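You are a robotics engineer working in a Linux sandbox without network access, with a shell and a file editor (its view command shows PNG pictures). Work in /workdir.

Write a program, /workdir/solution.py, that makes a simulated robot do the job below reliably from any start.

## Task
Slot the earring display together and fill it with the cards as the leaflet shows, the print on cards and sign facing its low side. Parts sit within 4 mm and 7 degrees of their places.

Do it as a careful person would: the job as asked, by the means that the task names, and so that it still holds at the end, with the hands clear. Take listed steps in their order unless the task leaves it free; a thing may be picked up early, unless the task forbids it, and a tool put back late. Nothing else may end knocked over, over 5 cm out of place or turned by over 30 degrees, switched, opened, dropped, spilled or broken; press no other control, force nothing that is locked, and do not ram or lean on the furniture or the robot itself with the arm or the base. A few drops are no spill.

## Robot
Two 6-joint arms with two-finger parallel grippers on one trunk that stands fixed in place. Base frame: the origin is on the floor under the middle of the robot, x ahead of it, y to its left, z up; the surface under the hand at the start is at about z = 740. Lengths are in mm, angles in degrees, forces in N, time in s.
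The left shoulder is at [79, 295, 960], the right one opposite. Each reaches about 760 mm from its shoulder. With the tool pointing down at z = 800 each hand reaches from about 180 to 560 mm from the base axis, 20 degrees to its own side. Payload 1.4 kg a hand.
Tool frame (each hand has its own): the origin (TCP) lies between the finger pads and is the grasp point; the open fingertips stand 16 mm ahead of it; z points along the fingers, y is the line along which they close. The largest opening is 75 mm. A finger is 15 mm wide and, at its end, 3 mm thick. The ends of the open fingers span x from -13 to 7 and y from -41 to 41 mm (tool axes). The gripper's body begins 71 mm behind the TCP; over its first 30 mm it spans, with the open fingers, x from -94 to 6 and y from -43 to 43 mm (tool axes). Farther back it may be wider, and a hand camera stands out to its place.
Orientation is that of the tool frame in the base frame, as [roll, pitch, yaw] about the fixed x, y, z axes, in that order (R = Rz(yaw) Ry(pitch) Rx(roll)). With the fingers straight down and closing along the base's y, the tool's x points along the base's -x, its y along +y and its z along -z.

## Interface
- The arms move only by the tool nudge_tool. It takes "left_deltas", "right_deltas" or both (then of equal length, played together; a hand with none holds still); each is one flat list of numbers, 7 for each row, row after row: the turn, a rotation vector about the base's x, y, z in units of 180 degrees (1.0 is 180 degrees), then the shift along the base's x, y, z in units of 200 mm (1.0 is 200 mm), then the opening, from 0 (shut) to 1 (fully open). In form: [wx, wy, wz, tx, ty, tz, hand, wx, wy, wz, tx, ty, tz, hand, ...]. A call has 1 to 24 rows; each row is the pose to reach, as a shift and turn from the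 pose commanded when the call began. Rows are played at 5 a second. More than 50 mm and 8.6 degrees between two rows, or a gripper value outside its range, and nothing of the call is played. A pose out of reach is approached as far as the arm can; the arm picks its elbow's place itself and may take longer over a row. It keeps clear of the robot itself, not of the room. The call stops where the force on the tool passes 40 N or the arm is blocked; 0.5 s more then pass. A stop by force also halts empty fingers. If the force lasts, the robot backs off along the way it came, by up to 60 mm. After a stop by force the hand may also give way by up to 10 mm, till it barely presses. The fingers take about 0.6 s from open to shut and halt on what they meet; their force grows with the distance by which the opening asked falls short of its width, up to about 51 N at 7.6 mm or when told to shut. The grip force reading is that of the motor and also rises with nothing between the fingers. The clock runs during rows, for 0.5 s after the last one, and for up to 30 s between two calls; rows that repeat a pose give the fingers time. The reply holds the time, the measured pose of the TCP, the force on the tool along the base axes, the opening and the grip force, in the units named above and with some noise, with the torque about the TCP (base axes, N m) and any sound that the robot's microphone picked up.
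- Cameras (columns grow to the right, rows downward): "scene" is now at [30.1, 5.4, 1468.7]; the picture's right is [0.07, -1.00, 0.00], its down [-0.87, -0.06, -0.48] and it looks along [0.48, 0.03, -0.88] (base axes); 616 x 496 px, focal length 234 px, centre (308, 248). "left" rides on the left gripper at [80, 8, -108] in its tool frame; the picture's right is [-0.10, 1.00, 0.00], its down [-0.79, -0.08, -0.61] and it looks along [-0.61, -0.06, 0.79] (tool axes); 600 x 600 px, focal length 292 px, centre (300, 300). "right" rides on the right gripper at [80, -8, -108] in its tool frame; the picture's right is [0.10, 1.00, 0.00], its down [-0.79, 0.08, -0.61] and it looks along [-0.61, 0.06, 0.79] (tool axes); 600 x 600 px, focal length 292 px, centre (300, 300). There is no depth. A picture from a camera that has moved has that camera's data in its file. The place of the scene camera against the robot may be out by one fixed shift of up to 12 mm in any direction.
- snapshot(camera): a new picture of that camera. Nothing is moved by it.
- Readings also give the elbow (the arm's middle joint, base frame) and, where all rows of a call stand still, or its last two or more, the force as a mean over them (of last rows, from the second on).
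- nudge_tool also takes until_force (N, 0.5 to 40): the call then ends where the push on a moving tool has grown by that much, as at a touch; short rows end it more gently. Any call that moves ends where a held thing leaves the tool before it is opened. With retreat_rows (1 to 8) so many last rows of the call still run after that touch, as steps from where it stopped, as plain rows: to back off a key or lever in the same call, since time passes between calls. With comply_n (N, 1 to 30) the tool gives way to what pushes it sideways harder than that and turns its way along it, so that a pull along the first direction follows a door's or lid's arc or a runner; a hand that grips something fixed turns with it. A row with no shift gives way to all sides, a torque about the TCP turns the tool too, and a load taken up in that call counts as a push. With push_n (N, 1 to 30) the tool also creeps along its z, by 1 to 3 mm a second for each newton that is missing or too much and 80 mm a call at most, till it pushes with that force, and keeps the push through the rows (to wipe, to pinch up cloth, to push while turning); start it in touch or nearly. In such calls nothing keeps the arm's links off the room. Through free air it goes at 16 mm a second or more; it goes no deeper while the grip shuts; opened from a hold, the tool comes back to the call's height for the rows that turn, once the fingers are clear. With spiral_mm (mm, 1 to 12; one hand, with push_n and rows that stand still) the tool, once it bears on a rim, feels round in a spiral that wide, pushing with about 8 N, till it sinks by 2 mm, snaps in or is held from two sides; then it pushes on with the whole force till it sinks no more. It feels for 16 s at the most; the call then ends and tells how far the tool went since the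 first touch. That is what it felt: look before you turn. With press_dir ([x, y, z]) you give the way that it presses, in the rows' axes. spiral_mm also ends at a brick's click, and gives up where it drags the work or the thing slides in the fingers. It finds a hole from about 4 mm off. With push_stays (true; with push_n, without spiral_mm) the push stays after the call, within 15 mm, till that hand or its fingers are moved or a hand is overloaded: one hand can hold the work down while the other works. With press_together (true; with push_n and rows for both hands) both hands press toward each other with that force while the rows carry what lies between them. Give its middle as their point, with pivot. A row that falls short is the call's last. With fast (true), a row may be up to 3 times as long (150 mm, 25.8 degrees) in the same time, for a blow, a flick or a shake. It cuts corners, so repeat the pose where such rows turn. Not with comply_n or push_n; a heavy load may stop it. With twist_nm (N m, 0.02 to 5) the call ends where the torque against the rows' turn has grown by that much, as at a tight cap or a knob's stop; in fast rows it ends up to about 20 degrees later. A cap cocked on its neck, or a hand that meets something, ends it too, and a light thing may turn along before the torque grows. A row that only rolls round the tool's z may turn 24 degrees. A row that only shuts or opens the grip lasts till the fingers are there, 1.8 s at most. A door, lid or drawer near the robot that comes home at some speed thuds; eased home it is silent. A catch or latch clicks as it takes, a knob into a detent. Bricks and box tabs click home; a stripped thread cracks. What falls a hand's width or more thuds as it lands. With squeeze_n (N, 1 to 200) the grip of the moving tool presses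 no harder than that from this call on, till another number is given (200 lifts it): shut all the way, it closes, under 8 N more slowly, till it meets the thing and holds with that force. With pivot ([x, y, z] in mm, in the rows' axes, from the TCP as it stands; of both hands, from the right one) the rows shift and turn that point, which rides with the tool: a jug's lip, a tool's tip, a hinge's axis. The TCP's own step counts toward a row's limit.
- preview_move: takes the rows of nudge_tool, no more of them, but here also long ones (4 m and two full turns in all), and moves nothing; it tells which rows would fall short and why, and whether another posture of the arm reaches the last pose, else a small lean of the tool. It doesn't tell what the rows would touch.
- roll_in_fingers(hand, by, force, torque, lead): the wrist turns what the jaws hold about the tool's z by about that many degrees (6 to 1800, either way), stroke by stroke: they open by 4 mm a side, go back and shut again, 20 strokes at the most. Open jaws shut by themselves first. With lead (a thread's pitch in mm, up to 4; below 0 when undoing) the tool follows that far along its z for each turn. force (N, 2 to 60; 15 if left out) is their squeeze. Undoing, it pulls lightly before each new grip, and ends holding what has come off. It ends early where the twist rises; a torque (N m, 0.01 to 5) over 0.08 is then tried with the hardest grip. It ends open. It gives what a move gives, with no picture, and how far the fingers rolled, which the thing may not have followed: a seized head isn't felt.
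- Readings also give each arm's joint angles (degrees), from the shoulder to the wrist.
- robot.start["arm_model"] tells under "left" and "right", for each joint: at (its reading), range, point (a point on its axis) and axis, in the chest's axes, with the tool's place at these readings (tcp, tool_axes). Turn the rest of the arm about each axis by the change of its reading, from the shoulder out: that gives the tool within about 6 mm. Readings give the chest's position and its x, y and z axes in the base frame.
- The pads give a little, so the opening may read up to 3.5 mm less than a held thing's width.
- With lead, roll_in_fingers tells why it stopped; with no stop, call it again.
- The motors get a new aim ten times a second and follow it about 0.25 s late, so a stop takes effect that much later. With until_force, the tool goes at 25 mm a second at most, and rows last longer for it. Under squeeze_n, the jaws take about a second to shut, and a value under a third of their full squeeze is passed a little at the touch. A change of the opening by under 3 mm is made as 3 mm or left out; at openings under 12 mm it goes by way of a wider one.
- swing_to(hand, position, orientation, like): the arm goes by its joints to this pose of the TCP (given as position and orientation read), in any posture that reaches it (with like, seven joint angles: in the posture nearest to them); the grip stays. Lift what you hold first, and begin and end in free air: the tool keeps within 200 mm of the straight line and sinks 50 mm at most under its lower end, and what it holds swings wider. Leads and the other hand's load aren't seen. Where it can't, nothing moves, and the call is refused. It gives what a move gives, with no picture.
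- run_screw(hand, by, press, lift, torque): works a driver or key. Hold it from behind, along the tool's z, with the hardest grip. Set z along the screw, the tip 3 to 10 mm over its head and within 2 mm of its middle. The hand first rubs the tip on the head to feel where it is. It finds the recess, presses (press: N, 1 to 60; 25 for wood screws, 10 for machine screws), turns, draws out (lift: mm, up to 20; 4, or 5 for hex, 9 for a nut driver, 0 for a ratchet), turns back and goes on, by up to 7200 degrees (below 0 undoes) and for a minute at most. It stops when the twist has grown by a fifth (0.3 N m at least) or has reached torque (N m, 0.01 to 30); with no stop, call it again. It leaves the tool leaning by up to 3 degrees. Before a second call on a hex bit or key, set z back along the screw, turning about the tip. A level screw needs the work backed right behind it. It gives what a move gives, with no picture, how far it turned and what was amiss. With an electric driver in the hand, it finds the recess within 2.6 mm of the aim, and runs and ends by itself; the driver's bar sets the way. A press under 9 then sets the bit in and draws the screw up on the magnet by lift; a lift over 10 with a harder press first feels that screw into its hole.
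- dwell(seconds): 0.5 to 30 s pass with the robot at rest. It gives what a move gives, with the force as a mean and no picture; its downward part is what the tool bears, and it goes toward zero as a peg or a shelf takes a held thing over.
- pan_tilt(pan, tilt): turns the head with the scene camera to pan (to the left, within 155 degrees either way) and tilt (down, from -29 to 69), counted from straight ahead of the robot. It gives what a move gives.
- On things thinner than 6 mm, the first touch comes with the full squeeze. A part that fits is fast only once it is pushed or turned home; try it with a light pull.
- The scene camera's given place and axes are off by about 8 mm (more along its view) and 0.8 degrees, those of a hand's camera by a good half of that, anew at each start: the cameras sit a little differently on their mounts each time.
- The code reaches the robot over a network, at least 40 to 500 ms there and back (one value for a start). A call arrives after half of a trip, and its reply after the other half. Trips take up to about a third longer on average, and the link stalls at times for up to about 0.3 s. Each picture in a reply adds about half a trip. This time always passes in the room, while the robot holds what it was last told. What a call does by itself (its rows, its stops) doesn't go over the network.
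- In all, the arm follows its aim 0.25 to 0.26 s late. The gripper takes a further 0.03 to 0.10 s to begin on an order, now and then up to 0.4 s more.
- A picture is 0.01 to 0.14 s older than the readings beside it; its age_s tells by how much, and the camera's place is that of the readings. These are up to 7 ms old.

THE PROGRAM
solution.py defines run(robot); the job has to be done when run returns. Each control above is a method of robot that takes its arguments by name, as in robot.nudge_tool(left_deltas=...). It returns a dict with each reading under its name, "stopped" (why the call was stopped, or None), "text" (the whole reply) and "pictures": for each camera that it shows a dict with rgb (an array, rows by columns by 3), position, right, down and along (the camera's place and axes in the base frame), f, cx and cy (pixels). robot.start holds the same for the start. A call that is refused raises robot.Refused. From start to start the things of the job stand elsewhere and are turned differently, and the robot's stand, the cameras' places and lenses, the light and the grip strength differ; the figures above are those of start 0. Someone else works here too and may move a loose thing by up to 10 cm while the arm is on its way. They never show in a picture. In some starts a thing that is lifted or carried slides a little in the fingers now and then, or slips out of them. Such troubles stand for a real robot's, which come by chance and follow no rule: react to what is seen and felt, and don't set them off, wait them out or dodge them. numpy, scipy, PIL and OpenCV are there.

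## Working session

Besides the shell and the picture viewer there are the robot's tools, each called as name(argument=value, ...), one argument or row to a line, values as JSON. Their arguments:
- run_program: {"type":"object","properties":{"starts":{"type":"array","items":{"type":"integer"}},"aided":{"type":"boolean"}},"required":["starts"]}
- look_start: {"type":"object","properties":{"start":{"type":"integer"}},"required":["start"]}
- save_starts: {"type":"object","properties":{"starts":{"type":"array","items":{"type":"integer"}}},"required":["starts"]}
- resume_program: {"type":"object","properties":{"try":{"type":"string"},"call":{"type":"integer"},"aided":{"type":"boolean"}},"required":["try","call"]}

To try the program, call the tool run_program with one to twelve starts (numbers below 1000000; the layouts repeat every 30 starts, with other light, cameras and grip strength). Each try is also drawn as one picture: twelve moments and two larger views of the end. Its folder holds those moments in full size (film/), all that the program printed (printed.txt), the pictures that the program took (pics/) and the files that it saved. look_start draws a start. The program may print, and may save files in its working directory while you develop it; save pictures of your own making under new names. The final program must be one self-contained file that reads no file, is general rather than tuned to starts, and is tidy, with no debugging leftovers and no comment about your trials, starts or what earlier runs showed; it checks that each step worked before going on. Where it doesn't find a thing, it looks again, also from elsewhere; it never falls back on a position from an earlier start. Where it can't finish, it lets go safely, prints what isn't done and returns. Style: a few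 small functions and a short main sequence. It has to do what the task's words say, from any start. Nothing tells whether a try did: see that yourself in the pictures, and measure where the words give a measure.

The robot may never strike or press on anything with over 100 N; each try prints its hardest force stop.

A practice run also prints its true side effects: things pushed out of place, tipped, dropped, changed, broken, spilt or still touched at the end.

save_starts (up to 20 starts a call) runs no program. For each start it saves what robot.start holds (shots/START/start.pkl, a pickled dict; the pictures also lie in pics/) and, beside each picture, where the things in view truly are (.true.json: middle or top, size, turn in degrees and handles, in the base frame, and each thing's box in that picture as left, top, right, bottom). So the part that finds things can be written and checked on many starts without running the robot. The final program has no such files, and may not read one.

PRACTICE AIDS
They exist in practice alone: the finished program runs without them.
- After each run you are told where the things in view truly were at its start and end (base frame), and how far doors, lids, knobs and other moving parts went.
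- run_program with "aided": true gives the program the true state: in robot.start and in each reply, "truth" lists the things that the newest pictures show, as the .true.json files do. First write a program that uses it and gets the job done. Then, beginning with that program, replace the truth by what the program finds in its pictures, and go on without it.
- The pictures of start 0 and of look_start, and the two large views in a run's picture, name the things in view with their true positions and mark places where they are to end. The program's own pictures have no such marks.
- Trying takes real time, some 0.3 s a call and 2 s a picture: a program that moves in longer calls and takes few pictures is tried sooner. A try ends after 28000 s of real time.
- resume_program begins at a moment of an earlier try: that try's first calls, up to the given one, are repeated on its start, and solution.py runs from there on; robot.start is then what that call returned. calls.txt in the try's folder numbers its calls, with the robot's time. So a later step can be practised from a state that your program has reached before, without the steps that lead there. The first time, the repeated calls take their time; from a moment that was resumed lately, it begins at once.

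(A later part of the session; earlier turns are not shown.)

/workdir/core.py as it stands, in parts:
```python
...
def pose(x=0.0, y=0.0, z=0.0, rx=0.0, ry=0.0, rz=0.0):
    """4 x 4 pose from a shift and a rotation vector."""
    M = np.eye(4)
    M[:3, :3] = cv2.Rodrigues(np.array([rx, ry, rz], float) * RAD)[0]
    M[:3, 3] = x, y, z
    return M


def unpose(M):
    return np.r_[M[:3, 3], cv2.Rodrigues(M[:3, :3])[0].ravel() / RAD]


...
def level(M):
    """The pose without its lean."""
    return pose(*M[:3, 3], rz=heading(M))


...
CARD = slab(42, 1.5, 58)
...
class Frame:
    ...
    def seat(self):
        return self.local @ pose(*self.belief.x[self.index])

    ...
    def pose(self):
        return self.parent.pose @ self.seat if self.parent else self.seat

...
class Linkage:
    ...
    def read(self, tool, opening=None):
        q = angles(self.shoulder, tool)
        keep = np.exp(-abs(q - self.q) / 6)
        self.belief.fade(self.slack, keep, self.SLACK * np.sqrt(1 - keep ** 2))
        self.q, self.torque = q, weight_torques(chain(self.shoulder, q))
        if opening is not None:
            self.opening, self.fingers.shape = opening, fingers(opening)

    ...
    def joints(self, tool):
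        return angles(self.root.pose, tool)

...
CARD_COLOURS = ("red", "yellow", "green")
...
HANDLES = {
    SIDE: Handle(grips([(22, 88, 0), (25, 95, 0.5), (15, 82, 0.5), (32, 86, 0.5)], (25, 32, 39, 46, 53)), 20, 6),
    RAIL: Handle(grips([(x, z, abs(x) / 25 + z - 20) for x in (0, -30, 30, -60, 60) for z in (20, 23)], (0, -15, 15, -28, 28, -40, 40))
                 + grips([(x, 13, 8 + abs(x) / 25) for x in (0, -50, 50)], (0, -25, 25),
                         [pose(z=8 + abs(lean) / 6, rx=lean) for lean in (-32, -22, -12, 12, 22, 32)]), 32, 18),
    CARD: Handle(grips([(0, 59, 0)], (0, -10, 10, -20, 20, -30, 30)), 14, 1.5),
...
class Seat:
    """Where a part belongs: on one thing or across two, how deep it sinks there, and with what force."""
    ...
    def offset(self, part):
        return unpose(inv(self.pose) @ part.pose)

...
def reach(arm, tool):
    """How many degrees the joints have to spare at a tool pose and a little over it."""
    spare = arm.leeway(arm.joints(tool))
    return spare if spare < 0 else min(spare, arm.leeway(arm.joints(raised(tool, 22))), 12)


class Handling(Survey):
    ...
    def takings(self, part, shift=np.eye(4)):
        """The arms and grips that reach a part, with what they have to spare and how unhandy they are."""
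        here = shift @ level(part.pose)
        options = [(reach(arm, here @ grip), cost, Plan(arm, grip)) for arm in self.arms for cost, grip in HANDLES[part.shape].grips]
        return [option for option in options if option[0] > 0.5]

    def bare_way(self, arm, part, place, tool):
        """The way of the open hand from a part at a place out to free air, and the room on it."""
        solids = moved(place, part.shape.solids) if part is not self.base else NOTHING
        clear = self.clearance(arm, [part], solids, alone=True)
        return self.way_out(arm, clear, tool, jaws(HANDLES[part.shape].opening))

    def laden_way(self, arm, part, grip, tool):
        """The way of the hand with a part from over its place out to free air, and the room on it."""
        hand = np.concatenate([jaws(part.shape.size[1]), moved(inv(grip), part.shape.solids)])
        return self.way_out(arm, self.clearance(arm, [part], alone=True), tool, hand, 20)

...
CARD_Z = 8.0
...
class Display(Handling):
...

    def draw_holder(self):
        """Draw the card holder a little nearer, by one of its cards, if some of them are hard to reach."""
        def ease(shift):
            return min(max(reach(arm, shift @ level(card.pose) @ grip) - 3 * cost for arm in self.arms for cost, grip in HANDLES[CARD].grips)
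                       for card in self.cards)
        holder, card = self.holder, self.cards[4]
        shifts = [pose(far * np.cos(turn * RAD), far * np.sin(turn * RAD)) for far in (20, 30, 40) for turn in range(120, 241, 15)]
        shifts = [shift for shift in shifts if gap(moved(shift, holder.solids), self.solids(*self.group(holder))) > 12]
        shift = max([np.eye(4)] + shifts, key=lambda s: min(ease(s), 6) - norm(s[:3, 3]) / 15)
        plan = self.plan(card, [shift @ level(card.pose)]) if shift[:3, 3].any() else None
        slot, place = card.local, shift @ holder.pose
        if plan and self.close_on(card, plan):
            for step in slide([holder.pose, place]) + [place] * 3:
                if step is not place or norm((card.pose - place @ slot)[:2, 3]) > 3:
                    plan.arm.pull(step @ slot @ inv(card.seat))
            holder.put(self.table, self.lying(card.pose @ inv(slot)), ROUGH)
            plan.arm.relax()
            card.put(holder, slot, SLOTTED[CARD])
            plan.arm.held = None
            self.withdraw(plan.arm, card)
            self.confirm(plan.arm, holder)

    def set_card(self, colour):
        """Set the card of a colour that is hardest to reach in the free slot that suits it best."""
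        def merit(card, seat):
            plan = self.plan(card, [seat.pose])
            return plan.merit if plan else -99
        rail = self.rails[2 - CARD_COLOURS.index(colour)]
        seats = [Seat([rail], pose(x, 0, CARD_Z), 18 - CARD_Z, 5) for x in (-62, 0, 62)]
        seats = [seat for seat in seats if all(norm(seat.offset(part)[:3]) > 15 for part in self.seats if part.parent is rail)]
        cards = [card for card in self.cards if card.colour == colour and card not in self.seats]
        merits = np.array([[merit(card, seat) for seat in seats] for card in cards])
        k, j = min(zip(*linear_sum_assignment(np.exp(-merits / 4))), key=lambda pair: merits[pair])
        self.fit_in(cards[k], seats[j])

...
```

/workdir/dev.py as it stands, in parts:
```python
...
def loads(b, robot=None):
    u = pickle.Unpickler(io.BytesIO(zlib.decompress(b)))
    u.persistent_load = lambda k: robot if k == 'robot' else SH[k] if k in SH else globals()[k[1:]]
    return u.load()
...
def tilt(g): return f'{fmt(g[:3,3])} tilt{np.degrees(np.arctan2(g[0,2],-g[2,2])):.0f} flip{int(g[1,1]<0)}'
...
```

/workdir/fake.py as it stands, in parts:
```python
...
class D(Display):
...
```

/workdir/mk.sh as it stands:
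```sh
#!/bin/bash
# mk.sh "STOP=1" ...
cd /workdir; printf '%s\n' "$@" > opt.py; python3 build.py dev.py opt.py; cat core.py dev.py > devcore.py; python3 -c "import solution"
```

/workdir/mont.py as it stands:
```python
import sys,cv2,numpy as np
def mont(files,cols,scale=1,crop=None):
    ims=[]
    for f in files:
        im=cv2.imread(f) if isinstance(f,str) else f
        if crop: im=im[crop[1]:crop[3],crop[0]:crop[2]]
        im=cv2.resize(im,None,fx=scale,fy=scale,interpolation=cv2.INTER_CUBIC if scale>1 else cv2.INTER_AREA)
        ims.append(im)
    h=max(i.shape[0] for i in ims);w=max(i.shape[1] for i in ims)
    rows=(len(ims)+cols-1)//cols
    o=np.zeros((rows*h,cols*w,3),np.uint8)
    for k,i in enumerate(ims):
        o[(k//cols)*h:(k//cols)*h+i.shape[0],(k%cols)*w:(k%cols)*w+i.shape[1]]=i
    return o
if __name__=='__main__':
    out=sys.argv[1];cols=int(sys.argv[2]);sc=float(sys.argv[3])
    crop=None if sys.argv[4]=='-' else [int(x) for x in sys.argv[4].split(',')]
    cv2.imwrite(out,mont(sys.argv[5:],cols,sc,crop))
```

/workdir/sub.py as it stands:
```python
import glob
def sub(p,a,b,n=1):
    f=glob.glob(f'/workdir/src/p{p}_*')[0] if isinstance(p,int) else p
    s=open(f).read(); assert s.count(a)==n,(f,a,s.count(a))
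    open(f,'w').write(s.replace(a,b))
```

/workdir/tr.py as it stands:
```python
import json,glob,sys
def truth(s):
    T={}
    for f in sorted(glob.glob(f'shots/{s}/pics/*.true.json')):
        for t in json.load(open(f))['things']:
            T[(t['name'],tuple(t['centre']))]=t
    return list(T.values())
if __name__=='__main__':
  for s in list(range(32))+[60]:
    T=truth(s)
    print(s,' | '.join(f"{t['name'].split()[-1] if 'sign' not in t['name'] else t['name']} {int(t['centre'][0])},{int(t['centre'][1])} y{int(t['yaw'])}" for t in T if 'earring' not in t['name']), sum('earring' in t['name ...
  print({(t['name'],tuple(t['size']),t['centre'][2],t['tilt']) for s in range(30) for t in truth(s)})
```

```bash
cd /workdir && python3 - <<'E'
from fake import *
d=D.__new__(D); d.__dict__=loads(open('v/fake28.z','rb').read())
print(unpose(d.holder.pose))
for c in d.cards:
    if c.parent is d.holder: print(c.name,c.pose[:3,3],[(round(s,1),c_,p.arm.name) for s,c_,p in d.takings(c)][:6])
c=[c for c in d.cards if c.parent is d.holder and c.pose[0,3]>600][0]
for s,cost,p in d.takings(c):
  print(tilt(p.grip),p.arm.joints(level(c.pose)@p.grip).round(),round(d.bare_way(p.arm,c,level(c.pose),level(c.pose)@p.grip)[1],1),round(d.laden_way(p.arm,c,p.grip,level(c.pose)@p.grip)[1],1))
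  for x in (-62,0,62):
    g=d.rails[0].pose@pose(x,0,8)
    print('  ',x,p.arm.joints(g@p.grip).round(),round(reach(p.arm,g@p.grip),1),round(d.bare_way(p.arm,c,g,g@p.grip)[1],1),round(d.laden_way(p.arm,c,p.grip,g@p.grip)[1],1))
E
grep -A8 drawing v/fake28.txt | cut -c1-100
```

```text
[539.47 296.99 740.     0.     0.   -73.  ]
green card [610.98 249.84 746.  ] [(np.float64(5.8), 1.0, 'left'), (np.float64(10.5), 1.5, 'left')]
green card [536.22 296.   746.  ] [(12, 0.0, 'left'), (12, 0.0, 'left'), (np.float64(9.9), 0.5, 'left'), (np.float64(11.0), 0.5, 'left'), (12, 0.5, 'left'), (12, 0.5, 'left')]
green card [461.46 342.16 746.  ] [(12, 0.0, 'left'), (12, 0.0, 'left'), (12, 0.5, 'left'), (12, 0.5, 'left'), (12, 0.5, 'left'), (12, 0.5, 'left')]
[0.0 0.0 59.0] tilt20 flip1 [   5.   70.   41.   65.  -20. -103.] 4.4 6.0
   -62 [ -30.   11.  134.   24.  -16. -126.] -8.7 -99.0 -99.0
   0 [ -40.   17.  125.   23.  -14. -135.] -18.2 -99.0 -99.0
   62 [ -47.   25.  114.   25.  -13. -142.] -25.4 -99.0 -99.0
[0.0 0.0 59.0] tilt30 flip1 [   7.   69.   47.   58.  -30. -101.] 6.2 9.6
   -62 [ -26.   11.  140.   13.  -26. -123.] -6.5 -99.0 -99.0
   0 [ -37.   17.  133.   10.  -22. -134.] -17.3 -99.0 -99.0
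   62 [ -45.   24.  123.   10.  -19. -142.] -25.3 -99.0 -99.0
STEP drawing the cards near
 179 t479 plan green card left [0.0 0.0 59.0] tilt-0 flip1 lean0
 182 t489 go left n2 q[4, 58, 51, 71, 0, -103]
 186 t492 hover left n1 [-0.0 0.0 0.0 0.0 0.0 0.0]
 188 t494 close_on green card True w1.5 off[-0.0 0.0 -0.0 0.0 0.0 0.0]
 189 t496 pull left [-0.0 0.0 0.0 0.0 0.0 0.0] F[0.0 0.0 0.0]
 190 t497 pull left [0.0 0.0 0.0 0.0 0.0 0.0] F[0.0 0.0 0.0]
 191 t499 pull left [0.0 -0.0 -0.0 0.0 0.0 0.0] F[0.0 0.0 0.0]
STEP red card 1
```

```bash
cd /workdir && python3 - <<'E'
from sub import sub
sub(8,'''        def ease(shift):
            return min(max(reach(arm, shift @ level(card.pose) @ grip) - 3 * cost for arm in self.arms for cost, grip in HANDLES[CARD].grips)
                       for card in self.cards)
        holder, card = self.holder, self.cards[4]
''','''        def ease(shift):
            return min(max((reach(arm, shift @ level(c.pose) @ grip) - 3 * cost for arm, cost, grip in holds[c]), default=0) for c in holds)
        holds = {c: [(arm, cost, grip) for arm in self.arms for cost, grip in HANDLES[CARD].grips
                     if any(reach(arm, seat.pose @ grip) > 3 for seat in self.slots(c.colour))] for c in self.cards}
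        holder, card = self.holder, self.cards[4]
''')
sub(8,'''        rail = self.rails[2 - CARD_COLOURS.index(colour)]
        seats = [Seat([rail], pose(x, 0, CARD_Z), 18 - CARD_Z, 5) for x in (-62, 0, 62)]
        seats = [seat for seat in seats if all(norm(seat.offset(part)[:3]) > 15 for part in self.seats if part.parent is rail)]
        cards = [card for card in self.cards if card.colour == colour and card not in self.seats]
''','''        cards, seats = [card for card in self.cards if card.colour == colour and card not in self.seats], self.slots(colour)
''')
sub(8,'''    def draw_holder(self):''','''    def slots(self, colour):
        """The free seats for cards of a colour."""
        seats = [Seat([self.rails[2 - CARD_COLOURS.index(colour)]], pose(x, 0, CARD_Z), 18 - CARD_Z, 5) for x in (-62, 0, 62)]
        return [seat for seat in seats if all(norm(seat.offset(part)[:3]) > 15 for part in self.seats if part.shape is CARD)]

    def draw_holder(self):''')
E
./mk.sh "STOP=99" && OMP_NUM_THREADS=1 python3 fake.py 28 0
```

```text
28 site[358.2 4.7 -86.4] t1145 cpu56 hauls1 aside2 []
0 site[306.2 -62.5 -89.2] t1142 cpu57 hauls1 aside2 []
```

run_program(
  starts=[0,3,8,13,19,28],
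)

```text
start 0: the program ran to its end; ended at 752 s after 349 calls; force stops 0; side effects: none; picture: runs/022_start0/film.png
truly, at the start (base frame, mm): display base middle [545.0, -68.0, 751.0], turned 180.0 degrees; stepped side middle [492.0, -315.0, 834.0], turned -119.0 degrees; stepped side middle [467.0, -361.0, 834.0], turned -119.0 degrees; slotted rail middle [368.0, 364.0, 749.0], turned 31.0 degrees; slotted rail middle [291.0, -85.0, 749.0], turned -82.0 degrees; slotted rail middle [366.0, -6.0, 749.0], turned -96.0 degrees; green earring card middle [510.0, 166.0, 775.0], turned -104.0 degrees; green earring card middle [471.0, 244.0, 775.0], turned -104.0 degrees; green earring card middle [550.0, 88.0, 775.0], turned -104.0 degrees; yellow earring card middle [438.0, 116.0, 775.0], turned -104.0 degrees; yellow earring card middle [583.0, 215.0, 775.0], turned -104.0 degrees; yellow earring card middle [527.0, 230.0, 775.0], turned -104.0 degrees; red earring card middle [567.0, 151.0, 775.0], turned -104.0 degrees; red earring card middle [494.0, 102.0, 775.0], turned -104.0 degrees; red earring card middle [454.0, 180.0, 775.0], turned -104.0 degrees; card holder middle [514.0, 165.0, 748.0], turned -104.0 degrees
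truly, at the end (base frame, mm): display base middle [390.0, -59.0, 751.0], turned -120.0 degrees; stepped side middle [439.0, 27.0, 836.0], turned -120.0 degrees; stepped side middle [341.0, -145.0, 836.0], turned -120.0 degrees; slotted rail middle [422.0, -77.0, 841.0], turned 60.0 degrees; slotted rail middle [345.0, -34.0, 782.0], turned 60.0 degrees; slotted rail middle [383.0, -55.0, 813.0], turned -119.0 degrees; green earring card middle [488.0, 177.0, 775.0], turned -105.0 degrees; green earring card middle [447.0, 255.0, 775.0], turned -105.0 degrees; green earring card middle [526.0, 98.0, 775.0], turned -105.0 degrees; yellow earring card middle [414.0, 127.0, 775.0], turned -105.0 degrees; yellow earring card middle [559.0, 226.0, 775.0], turned -105.0 degrees; yellow earring card middle [503.0, 240.0, 775.0], turned -105.0 degrees; red earring card middle [542.0, 162.0, 775.0], turned -105.0 degrees; red earring card middle [470.0, 113.0, 775.0], turned -105.0 degrees; red earring card middle [430.0, 191.0, 775.0], turned -105.0 degrees; blue sign middle [517.0, -270.0, 768.0], turned 151.0 degrees
FAILED in 8 red card 1 Trouble('the red card is out of reach')

start 3: the program ran to its end; ended at 999 s after 481 calls; force stops 0; side effects: display rail is still touched; picture: runs/022_start3/film.png
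truly, at the start (base frame, mm): display base middle [488.0, 23.0, 751.0], turned 149.0 degrees; stepped side middle [354.0, -226.0, 834.0], turned -99.0 degrees; stepped side middle [346.0, -277.0, 834.0], turned -99.0 degrees; slotted rail middle [249.0, 292.0, 749.0], turned -84.0 degrees; slotted rail middle [250.0, 38.0, 749.0], turned -79.0 degrees; slotted rail middle [317.0, 236.0, 749.0], turned -89.0 degrees; green earring card middle [444.0, 298.0, 775.0], turned -78.0 degrees; green earring card middle [374.0, 351.0, 775.0], turned -78.0 degrees; green earring card middle [515.0, 246.0, 775.0], turned -78.0 degrees; yellow earring card middle [401.0, 222.0, 775.0], turned -78.0 degrees; yellow earring card middle [488.0, 375.0, 775.0], turned -78.0 degrees; yellow earring card middle [431.0, 363.0, 775.0], turned -78.0 degrees; red earring card middle [501.0, 310.0, 775.0], turned -78.0 degrees; red earring card middle [458.0, 234.0, 775.0], turned -78.0 degrees; red earring card middle [388.0, 287.0, 775.0], turned -78.0 degrees; blue sign middle [362.0, -175.0, 768.0], turned 171.0 degrees
truly, at the end (base frame, mm): display base middle [398.0, 17.0, 751.0], turned 98.0 degrees; stepped side middle [384.0, 114.0, 836.0], turned -82.0 degrees; stepped side middle [406.0, -85.0, 845.0], turned -82.0 degrees; slotted rail middle [428.0, 22.0, 858.0], turned 97.0 degrees; slotted rail middle [348.0, 9.0, 783.0], turned -81.0 degrees; slotted rail middle [389.0, 14.0, 816.0], turned -83.0 degrees; green earring card middle [444.0, 298.0, 775.0], turned -78.0 degrees; green earring card middle [374.0, 351.0, 775.0], turned -78.0 degrees; green earring card middle [515.0, 246.0, 775.0], turned -78.0 degrees; yellow earring card middle [401.0, 222.0, 775.0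], turned -78.0 degrees; yellow earring card middle [488.0, 375.0, 775.0], turned -78.0 degrees; yellow earring card middle [431.0, 363.0, 775.0], turned -78.0 degrees; red earring card middle [501.0, 310.0, 775.0], turned -78.0 degrees; red earring card middle [458.0, 234.0, 775.0], turned -78.0 degrees; red earring card middle [388.0, 287.0, 775.0], turned -78.0 degrees; blue sign middle [362.0, -175.0, 768.0], turned 171.0 degrees
FAILED in 6 rail 3 Trouble('the rail does not go in')

start 8: the program ran to its end; ended at 149 s after 44 calls; force stops 0; side effects: none; picture: runs/022_start8/film.png
truly, at the start (base frame, mm): display base middle [504.0, -42.0, 751.0], turned 95.0 degrees; stepped side middle [480.0, -314.0, 834.0], turned -89.0 degrees; stepped side middle [481.0, -366.0, 834.0], turned -89.0 degrees; slotted rail middle [243.0, 145.0, 749.0], turned -104.0 degrees; slotted rail middle [223.0, -166.0, 749.0], turned -92.0 degrees; slotted rail middle [325.0, -112.0, 749.0], turned -70.0 degrees; green earring card middle [411.0, 213.0, 775.0], turned -104.0 degrees; green earring card middle [370.0, 291.0, 775.0], turned -104.0 degrees; green earring card middle [451.0, 135.0, 775.0], turned -104.0 degrees; yellow earring card middle [339.0, 163.0, 775.0], turned -104.0 degrees; yellow earring card middle [483.0, 263.0, 775.0], turned -104.0 degrees; yellow earring card middle [427.0, 277.0, 775.0], turned -104.0 degrees; red earring card middle [467.0, 199.0, 775.0], turned -104.0 degrees; red earring card middle [395.0, 149.0, 775.0], turned -104.0 degrees; red earring card middle [354.0, 227.0, 775.0], turned -104.0 degrees; blue sign middle [479.0, -262.0, 768.0], turned -179.0 degrees
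truly, at the end (base frame, mm): display base middle [504.0, -42.0, 751.0], turned 95.0 degrees; stepped side middle [480.0, -314.0, 834.0], turned -89.0 degrees; stepped side middle [481.0, -366.0, 834.0], turned -89.0 degrees; slotted rail middle [243.0, 145.0, 749.0], turned -104.0 degrees; slotted rail middle [223.0, -166.0, 749.0], turned -92.0 degrees; slotted rail middle [359.0, -42.0, 749.0], turned -74.0 degrees; green earring card middle [411.0, 213.0, 775.0], turned -104.0 degrees; green earring card middle [370.0, 291.0, 775.0], turned -104.0 degrees; green earring card middle [451.0, 135.0, 775.0], turned -104.0 degrees; yellow earring card middle [339.0, 163.0, 775.0], turned -104.0 degrees; yellow earring card middle [483.0, 263.0, 775.0], turned -104.0 degrees; yellow earring card middle [427.0, 277.0, 775.0], turned -104.0 degrees; red earring card middle [467.0, 199.0, 775.0], turned -104.0 degrees; red earring card middle [395.0, 149.0, 775.0], turned -104.0 degrees; red earring card middle [354.0, 227.0, 775.0], turned -104.0 degrees; blue sign middle [479.0, -262.0, 768.0], turned -179.0 degrees
FAILED in 1 the base Stopped('the right arm was stopped: stopped in row 9 (right hand): the held thing left the tool; the commanded pose is now the measured one')

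start 13: the program ran to its end; ended at 556 s after 303 calls; force stops 0; side effects: none; picture: runs/022_start13/film.png
truly, at the start (base frame, mm): display base middle [397.0, -9.0, 751.0], turned -22.0 degrees; stepped side middle [403.0, -247.0, 834.0], turned -81.0 degrees; stepped side middle [412.0, -298.0, 834.0], turned -81.0 degrees; slotted rail middle [396.0, 425.0, 749.0], turned -174.0 degrees; slotted rail middle [171.0, -57.0, 749.0], turned -89.0 degrees; slotted rail middle [232.0, 271.0, 749.0], turned 94.0 degrees; green earring card middle [368.0, 235.0, 775.0], turned -88.0 degrees; green earring card middle [307.0, 298.0, 775.0], turned -88.0 degrees; green earring card middle [428.0, 171.0, 775.0], turned -88.0 degrees; yellow earring card middle [312.0, 167.0, 775.0], turned -88.0 degrees; yellow earring card middle [423.0, 303.0, 775.0], turned -88.0 degrees; yellow earring card middle [365.0, 301.0, 775.0], turned -88.0 degrees; red earring card middle [426.0, 237.0, 775.0], turned -88.0 degrees; red earring card middle [370.0, 169.0, 775.0], turned -88.0 degrees; red earring card middle [310.0, 232.0, 775.0], turned -88.0 degrees; blue sign middle [395.0, -195.0, 768.0], turned -171.0 degrees
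truly, at the end (base frame, mm): display base middle [374.0, -14.0, 751.0], turned -78.0 degrees; stepped side middle [353.0, 86.0, 836.0], turned -78.0 degrees; stepped side middle [393.0, -108.0, 842.0], turned -78.0 degrees; slotted rail middle [322.0, -23.0, 784.0], turned 102.0 degrees; slotted rail middle [171.0, -57.0, 749.0], turned -89.0 degrees; slotted rail middle [232.0, 271.0, 749.0], turned 94.0 degrees; green earring card middle [307.0, 298.0, 775.0], turned -88.0 degrees; green earring card middle [428.0, 171.0, 775.0], turned -88.0 degrees; yellow earring card middle [312.0, 167.0, 775.0], turned -88.0 degrees; red earring card middle [370.0, 169.0, 775.0], turned -88.0 degrees; blue sign middle [395.0, -195.0, 768.0], turned -171.0 degrees; panel holder middle [403.0, -247.0, 749.0], turned -81.0 degrees; card holder middle [371.0, 235.0, 748.0], turned -88.0 degrees; leaflet middle [701.0, -115.0, 873.0], turned -87.0 degrees; yellow bangle middle [394.0, -514.0, 744.0], turned 113.0 degrees; red bangle middle [481.0, -514.0, 744.0], turned 163.0 degrees
FAILED in 4 rail 1 Trouble('the side does not sit right')

start 19: the program ran to its end; ended at 88 s after 29 calls; force stops 0; side effects: none; picture: runs/022_start19/film.png
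truly, at the start (base frame, mm): display base middle [527.0, -130.0, 751.0], turned -147.0 degrees; stepped side middle [474.0, -379.0, 834.0], turned -91.0 degrees; stepped side middle [473.0, -431.0, 834.0], turned -91.0 degrees; slotted rail middle [315.0, 166.0, 749.0], turned 97.0 degrees; slotted rail middle [341.0, -155.0, 749.0], turned -85.0 degrees; slotted rail middle [400.0, 219.0, 749.0], turned 90.0 degrees; green earring card middle [543.0, 173.0, 775.0], turned -106.0 degrees; green earring card middle [505.0, 253.0, 775.0], turned -106.0 degrees; green earring card middle [581.0, 94.0, 775.0], turned -106.0 degrees; yellow earring card middle [469.0, 126.0, 775.0], turned -106.0 degrees; yellow earring card middle [616.0, 221.0, 775.0], turned -106.0 degrees; yellow earring card middle [561.0, 237.0, 775.0], turned -106.0 degrees; red earring card middle [599.0, 158.0, 775.0], turned -106.0 degrees; red earring card middle [525.0, 110.0, 775.0], turned -106.0 degrees; red earring card middle [487.0, 189.0, 775.0], turned -106.0 degrees; blue sign middle [475.0, -327.0, 768.0], turned 179.0 degrees
truly, at the end (base frame, mm): display base middle [527.0, -130.0, 751.0], turned -147.0 degrees; stepped side middle [474.0, -379.0, 834.0], turned -91.0 degrees; stepped side middle [473.0, -431.0, 834.0], turned -91.0 degrees; slotted rail middle [315.0, 166.0, 749.0], turned 97.0 degrees; slotted rail middle [341.0, -155.0, 749.0], turned -85.0 degrees; slotted rail middle [400.0, 219.0, 749.0], turned 90.0 degrees; green earring card middle [543.0, 173.0, 775.0], turned -106.0 degrees; green earring card middle [505.0, 253.0, 775.0], turned -106.0 degrees; green earring card middle [581.0, 94.0, 775.0], turned -106.0 degrees; yellow earring card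 middle [469.0, 126.0, 775.0], turned -106.0 degrees; yellow earring card middle [616.0, 221.0, 775.0], turned -106.0 degrees; yellow earring card middle [561.0, 237.0, 775.0], turned -106.0 degrees; red earring card middle [599.0, 158.0, 775.0], turned -106.0 degrees; red earring card middle [525.0, 110.0, 775.0], turned -106.0 degrees; red earring card middle [487.0, 189.0, 775.0], turned -106.0 degrees; blue sign middle [475.0, -327.0, 768.0], turned 179.0 degrees
FAILED in 1 the base Trouble('there is no place within reach to build the display')

start 28: the program ran to its end; ended at 737 s after 359 calls; force stops 0; side effects: none; picture: runs/022_start28/film.png
truly, at the start (base frame, mm): display base middle [475.0, 14.0, 751.0], turned -96.0 degrees; stepped side middle [489.0, -213.0, 834.0], turned -89.0 degrees; stepped side middle [490.0, -265.0, 834.0], turned -89.0 degrees; slotted rail middle [342.0, 126.0, 749.0], turned -90.0 degrees; slotted rail middle [289.0, 26.0, 749.0], turned -91.0 degrees; slotted rail middle [285.0, 338.0, 749.0], turned 85.0 degrees; green earring card middle [566.0, 296.0, 775.0], turned -73.0 degrees; green earring card middle [491.0, 342.0, 775.0], turned -73.0 degrees; green earring card middle [641.0, 250.0, 775.0], turned -73.0 degrees; yellow earring card middle [530.0, 216.0, 775.0], turned -73.0 degrees; yellow earring card middle [602.0, 376.0, 775.0], turned -73.0 degrees; yellow earring card middle [547.0, 359.0, 775.0], turned -73.0 degrees; red earring card middle [622.0, 313.0, 775.0], turned -73.0 degrees; red earring card middle [586.0, 233.0, 775.0], turned -73.0 degrees; red earring card middle [511.0, 279.0, 775.0], turned -73.0 degrees; blue sign middle [488.0, -161.0, 768.0],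 turned -179.0 degrees
truly, at the end (base frame, mm): display base middle [403.0, 13.0, 751.0], turned -91.0 degrees; stepped side middle [402.0, 111.0, 838.0], turned -91.0 degrees; stepped side middle [401.0, -86.0, 836.0], turned -91.0 degrees; slotted rail middle [351.0, 13.0, 782.0], turned 90.0 degrees; slotted rail middle [394.0, 13.0, 812.0], turned -90.0 degrees; slotted rail middle [285.0, 338.0, 749.0], turned 85.0 degrees; green earring card middle [566.0, 296.0, 775.0], turned -73.0 degrees; green earring card middle [641.0, 250.0, 775.0], turned -73.0 degrees; yellow earring card middle [530.0, 216.0, 775.0], turned -73.0 degrees; yellow earring card middle [602.0, 376.0, 775.0], turned -73.0 degrees; yellow earring card middle [547.0, 359.0, 775.0], turned -73.0 degrees; red earring card middle [622.0, 313.0, 775.0], turned -73.0 degrees; red earring card middle [586.0, 233.0, 775.0], turned -73.0 degrees; blue sign middle [488.0, -161.0, 768.0], turned -179.0 degrees; panel holder middle [489.0, -213.0, 749.0], turned -89.0 degrees; card holder middle [570.0, 297.0, 748.0], turned -73.0 degrees
FAILED in 5 rail 2 Trouble('the side does not sit right')
```

```bash
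cd /workdir
sed -n '/STEP 2/,$p' runs/022_start13/log.txt | cut -c1-150 | head -120
```

```text
STEP 2 side 1 call 66 t 186.1 real 181 cpu 46
 66 t186 plan side right [22.0 0.0 88.0] tilt39 flip0 lean0
 69 t199 go right n3 q[8, -2, 132, 12, 0, 0]
 70 t199 look right base83 stand76 side65 side64 sign64
 72 t201 look right base83 stand47 side69 side67 sign57
 75 t208 hover right n3 [0.9 0.1 1.3 0.2 -0.1 -0.0]
 77 t210 close_on side True w5.5 off[0.8 0.0 -0.2 0.0 0.2 0.0]
 80 t221 go right n2 q[56, 32, 90, 27, -24, 35]
 83 t232 go left n1 q[4, 17, 105, 74, -52, 90]
 84 t232 look left base65 stand34 holder70 rail70 rail65 side*55 side40 sign74
 85 t232 look right base83 holder84 rail71 side*57
 86 t235 hover right n1 [1.3 -1.0 0.9 0.1 -0.3 -0.3]
 87 t235 look left base67 stand49 holder68 rail70 rail63 side*57 side46 sign59
 88 t235 look right base82 holder85 rail66 side*57
 93 t246 hover right n5 [-0.2 -0.2 0.7 -0.2 0.0 0.1]
   insert side off[1.0 -1.1 8.8 -0.1 -0.2 -0.2] F[-0.2 0.4 2.3]
   insert side off[-0.6 -1.1 5.3 -0.1 0.1 -0.2] F[0.9 -0.5 1.9]
 98 t251 look left base70 stand55 holder69 rail70 rail64 side*56 side48 sign60
 99 t251 look right base82 holder84 rail64 side*47
   pressed h1.2 off[-1.3 -0.1 0.9 0.2 -0.2 -0.0]
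 103 t257 look left base70 stand55 holder69 rail70 rail63 side61 side43 sign66
 104 t257 look right base83 holder80 rail71 side59
   holds side off[0.2 -0.2 -0.2 0.0 -0.3 -0.1]
STEP 3 side 2 call 104 t 257.2 real 261 cpu 53
 104 t257 plan side right [22.0 0.0 88.0] tilt39 flip0 lean0
 107 t269 go right n3 q[-2, -1, 130, 13, 7, -9]
 108 t269 look right base89 stand78 side61 sign74
 110 t272 look right base90 stand78 side66 sign67
 112 t276 hover right n2 [0.3 0.4 0.1 0.0 0.1 0.3]
 114 t278 close_on side True w5.5 off[-1.0 0.0 -0.9 0.0 0.2 0.0]
 117 t287 go right n2 q[30, 11, 121, 11, -9, 12]
 119 t295 go left n2 q[-22, 42, 60, 82, -51, 92]
 120 t295 look left base61 stand55 rail79 side*51 side58 sign63
 121 t295 look right base83 stand70 holder69 side*61 side49 sign63
 122 t298 hover right n1 [-1.4 0.9 -0.3 0.0 0.3 -0.1]
 123 t298 look left base70 stand54 rail78 side*57 side61 sign63
 124 t298 look right base87 stand71 holder71 side*65 side51 sign64
 128 t307 hover right n4 [-0.4 -0.2 -0.7 0.1 0.1 0.1]
   insert side off[0.9 0.6 10.9 -0.0 -0.2 0.2] F[-2.0 -1.0 6.1]
   insert side off[-1.6 -0.2 9.5 -0.3 -0.1 0.1] F[1.7 0.9 0.3]
 133 t312 look left base69 stand54 rail79 side*54 side59 sign68
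 134 t312 look right base87 stand72 holder68 side*59 sign65 side50
   pressed h3.8 off[-1.7 -0.1 3.6 -0.3 0.1 0.1]
 137 t317 look left base68 stand55 rail79 side*57 side62 sign68
 138 t317 look right base85 stand74 holder69 side*53 sign67 side52
   pressed h0.3 off[-1.8 -0.2 0.3 -0.6 0.0 0.0]
 142 t323 look left base68 stand55 rail79 side61 side62 sign71
 143 t323 look right base86 stand71 holder75 side54 side52 sign61
   holds side off[-0.5 -0.6 -0.3 -0.8 0.1 -0.0]
STEP 4 rail 1 call 143 t 323.4 real 346 cpu 60
 143 t323 plan rail left [0.0 0.0 20.0] tilt0 flip0 lean0
 146 t335 go left n3 q[19, 37, 100, 43, 0, 14]
 147 t335 look left holder80 rail80
 149 t336 look left holder83 rail80
 152 t342 hover left n3 [0.8 -0.4 -0.1 0.1 -0.1 0.2]
 155 t345 close_on rail True w17.2 off[-0.2 0.0 -0.7 0.0 0.2 0.0]
 158 t356 go right n2 q[-55, -8, 98, 72, 0, 0]
 160 t366 go left n3 q[-54, 47, 68, 65, -1, 21]
 163 t377 go right n1 q[-3, -3, 135, 14, 54, -52]
 164 t377 look right base63 holder61 rail69 rail*67 side62 side47 sign74
 165 t377 look left base74 rail82 rail*69 side63 side65
 166 t379 hover left n1 [1.0 0.3 1.8 0.0 -0.4 0.2]
 167 t379 look right base64 holder71 rail70 rail*69 side59 side44 sign77
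 168 t379 look left base72 rail82 rail*70 side64 side66
 172 t388 hover left n4 [-0.3 -0.1 -0.6 -0.1 0.2 -0.1]
   insert rail off[0.9 0.0 7.2 -0.0 -0.0 -0.0] F[1.0 -2.3 2.4]
   insert rail off[0.6 -0.3 6.0 -0.1 -0.0 -0.0] F[-0.4 0.8 4.0]
   insert rail off[0.9 -0.8 7.3 -0.0 -0.0 -0.2] F[-0.1 -0.5 -1.3]
 177 t394 hover left n1 [1.2 0.5 0.1 -0.0 0.3 0.1]
 178 t394 look right base63 holder66 rail69 rail*69 side56 side0 sign77
 179 t394 look left base74 rail83 rail*73 side58 side49
 182 t401 hover left n3 [0.2 0.2 1.2 -0.0 0.0 -0.1]
   insert rail off[0.4 -1.6 8.7 0.1 -0.3 0.1] F[-1.4 1.7 0.5]
   insert rail off[1.0 -2.4 7.4 -0.0 -0.5 0.1] F[1.7 -1.2 2.7]
   insert rail off[1.5 -2.2 8.3 0.3 -0.5 0.1] F[2.3 -2.6 0.0]
 187 t407 hover left n1 [0.6 -1.1 1.4 0.1 -0.3 0.1]
 188 t407 look right base63 holder69 rail70 rail*68 side59 side0 sign77
 189 t407 look left base74 rail83 rail*71 side68 side60
 194 t418 hover left n5 [-0.3 0.3 -2.1 0.3 -0.2 0.2]
   insert rail off[0.4 0.5 11.9 0.2 0.0 -0.0] F[-2.2 1.9 6.3]
   insert rail off[0.8 -0.6 11.9 0.1 -0.1 -0.0] F[-1.5 2.1 7.5]
   insert rail off[0.7 -0.4 13.2 0.2 -0.1 -0.1] F[-0.7 0.3 2.9]
 199 t424 hover left n1 [-0.7 -1.3 -0.8 -0.4 0.3 0.1]
 200 t424 look right base63 holder68 rail70 rail*70 side58 side0 sign78
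 201 t424 look left base75 rail84 rail*76 side61 side45
 206 t434 hover left n5 [-0.2 -0.2 -0.7 0.2 0.2 0.1]
   insert rail off[0.6 -0.9 9.0 -0.1 -0.1 -0.1] F[0.2 -1.3 4.3]
   insert rail off[0.9 -1.7 8.5 -0.1 -0.1 -0.1] F[-1.9 2.7 2.8]
   insert rail off[0.9 -1.8 10.4 -0.1 -0.0 -0.1] F[0.0 1.9 -0.4]
 211 t446 go right n1 q[1, 33, 87, 64, 53, -59]
 212 t446 look right base86 holder61 stand74 rail74 rail82 rail*74 side62 side60 sign78
 213 t446 look left base77 rail83 rail*74 side64 side48
 214 t448 hover left n1 [-1.1 -1.7 -1.7 -0.1 0.7 -0.2]
 215 t448 look right base85 holder69 stand76 rail80 rail82 rail*67 side61 side65 sign78
 216 t448 look left base67 rail83 rail*72 side60 side59
 219 t455 hover left n3 [-0.5 -0.4 2.4 -0.3 0.1 -0.1]
   insert rail off[2.7 -0.6 11.1 -0.4 -0.8 -0.3] F[-0.6 -0.6 3.0]
   insert rail off[2.8 -1.1 9.5 -0.5 -0.9 -0.4] F[-0.2 -0.8 1.2]
   insert rail off[2.9 -0.4 10.5 -0.8 -1.0 -0.4] F[0.3 -2.4 -2.5]
 225 t462 hover left n2 [-0.1 1.9 0.4 0.0 0.0 0.0]
 226 t462 look right base86 holder64 stand76 rail69 rail82 rail*72 side65 side58 sign78
 227 t462 look left base78 rail83 rail*69 side64 side73
 228 t465 hover left n1 [-0.3 -0.0 -0.7 0.1 0.2 0.1]
   insert rail off[-1.5 -0.1 8.3 0.1 0.2 0.1] F[-1.3 0.3 1.9]
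   insert rail off[-1.7 -1.4 5.1 -0.4 0.4 0.1] F[-1.0 1.5 1.9]
 233 t469 look right base83 holder45 stand77 rail68 rail82 rail*72 side62 side0 sign78
 234 t469 look left base78 rail84 rail*73 side67 side70
   pressed h7.4 off[-2.4 -0.3 4.8 -0.4 -1.5 0.3]
 237 t472 look right base84 holder68 stand78 rail65 rail82 rail*70 side64 side54 sign78
 238 t472 look left base79 rail84 rail*75 side65 side46
   pressed h5.2 off[-2.6 -0.1 4.8 -0.0 -0.2 -0.0]
   insert rail off[-2.1 0.5 5.3 -0.0 -0.2 0.1] F[0.6 -1.9 -0.1]
 241 t477 hover left n1 [-1.5 -0.3 -0.2 -0.1 0.2 0.1]
 242 t477 look right base85 holder56 stand77 rail72 rail81 rail*72 side61 side55 sign77
 243 t477 look left base76 rail83 rail*73 side63 side61
 248 t488 hover left n5 [-0.4 -0.0 -0.7 -0.0 -0.1 -0.3]
   insert rail off[-0.4 1.0 7.6 -0.3 0.2 0.1] F[-2.3 1.3 2.0]
   insert rail off[0.2 -0.0 7.1 -0.5 0.1 0.1] F[0.7 -0.5 4.3]
   insert rail off[0.1 0.4 7.6 -0.5 0.2 0.1] F[-1.9 1.9 -0.1]
 253 t494 hover left n1 [0.2 1.7 -1.5 -0.1 0.0 0.2]
```

```bash
cd /workdir && python3 lk.py 022_start13 167 178 188 212 -c130 -p0,0,0 -w2 -tbase -p0,-30,40
```

```text
167 right base62 holder68 rail67 rail*65 side58 side44 sign76
178 right base62 holder61 rail65 rail*65 side55 side0 sign77
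188 right base61 holder64 rail67 rail*64 side59 side0 sign77
212 right base84 holder56 stand69 rail65 rail79 rail*69 side61 side60 sign76 gree0
```

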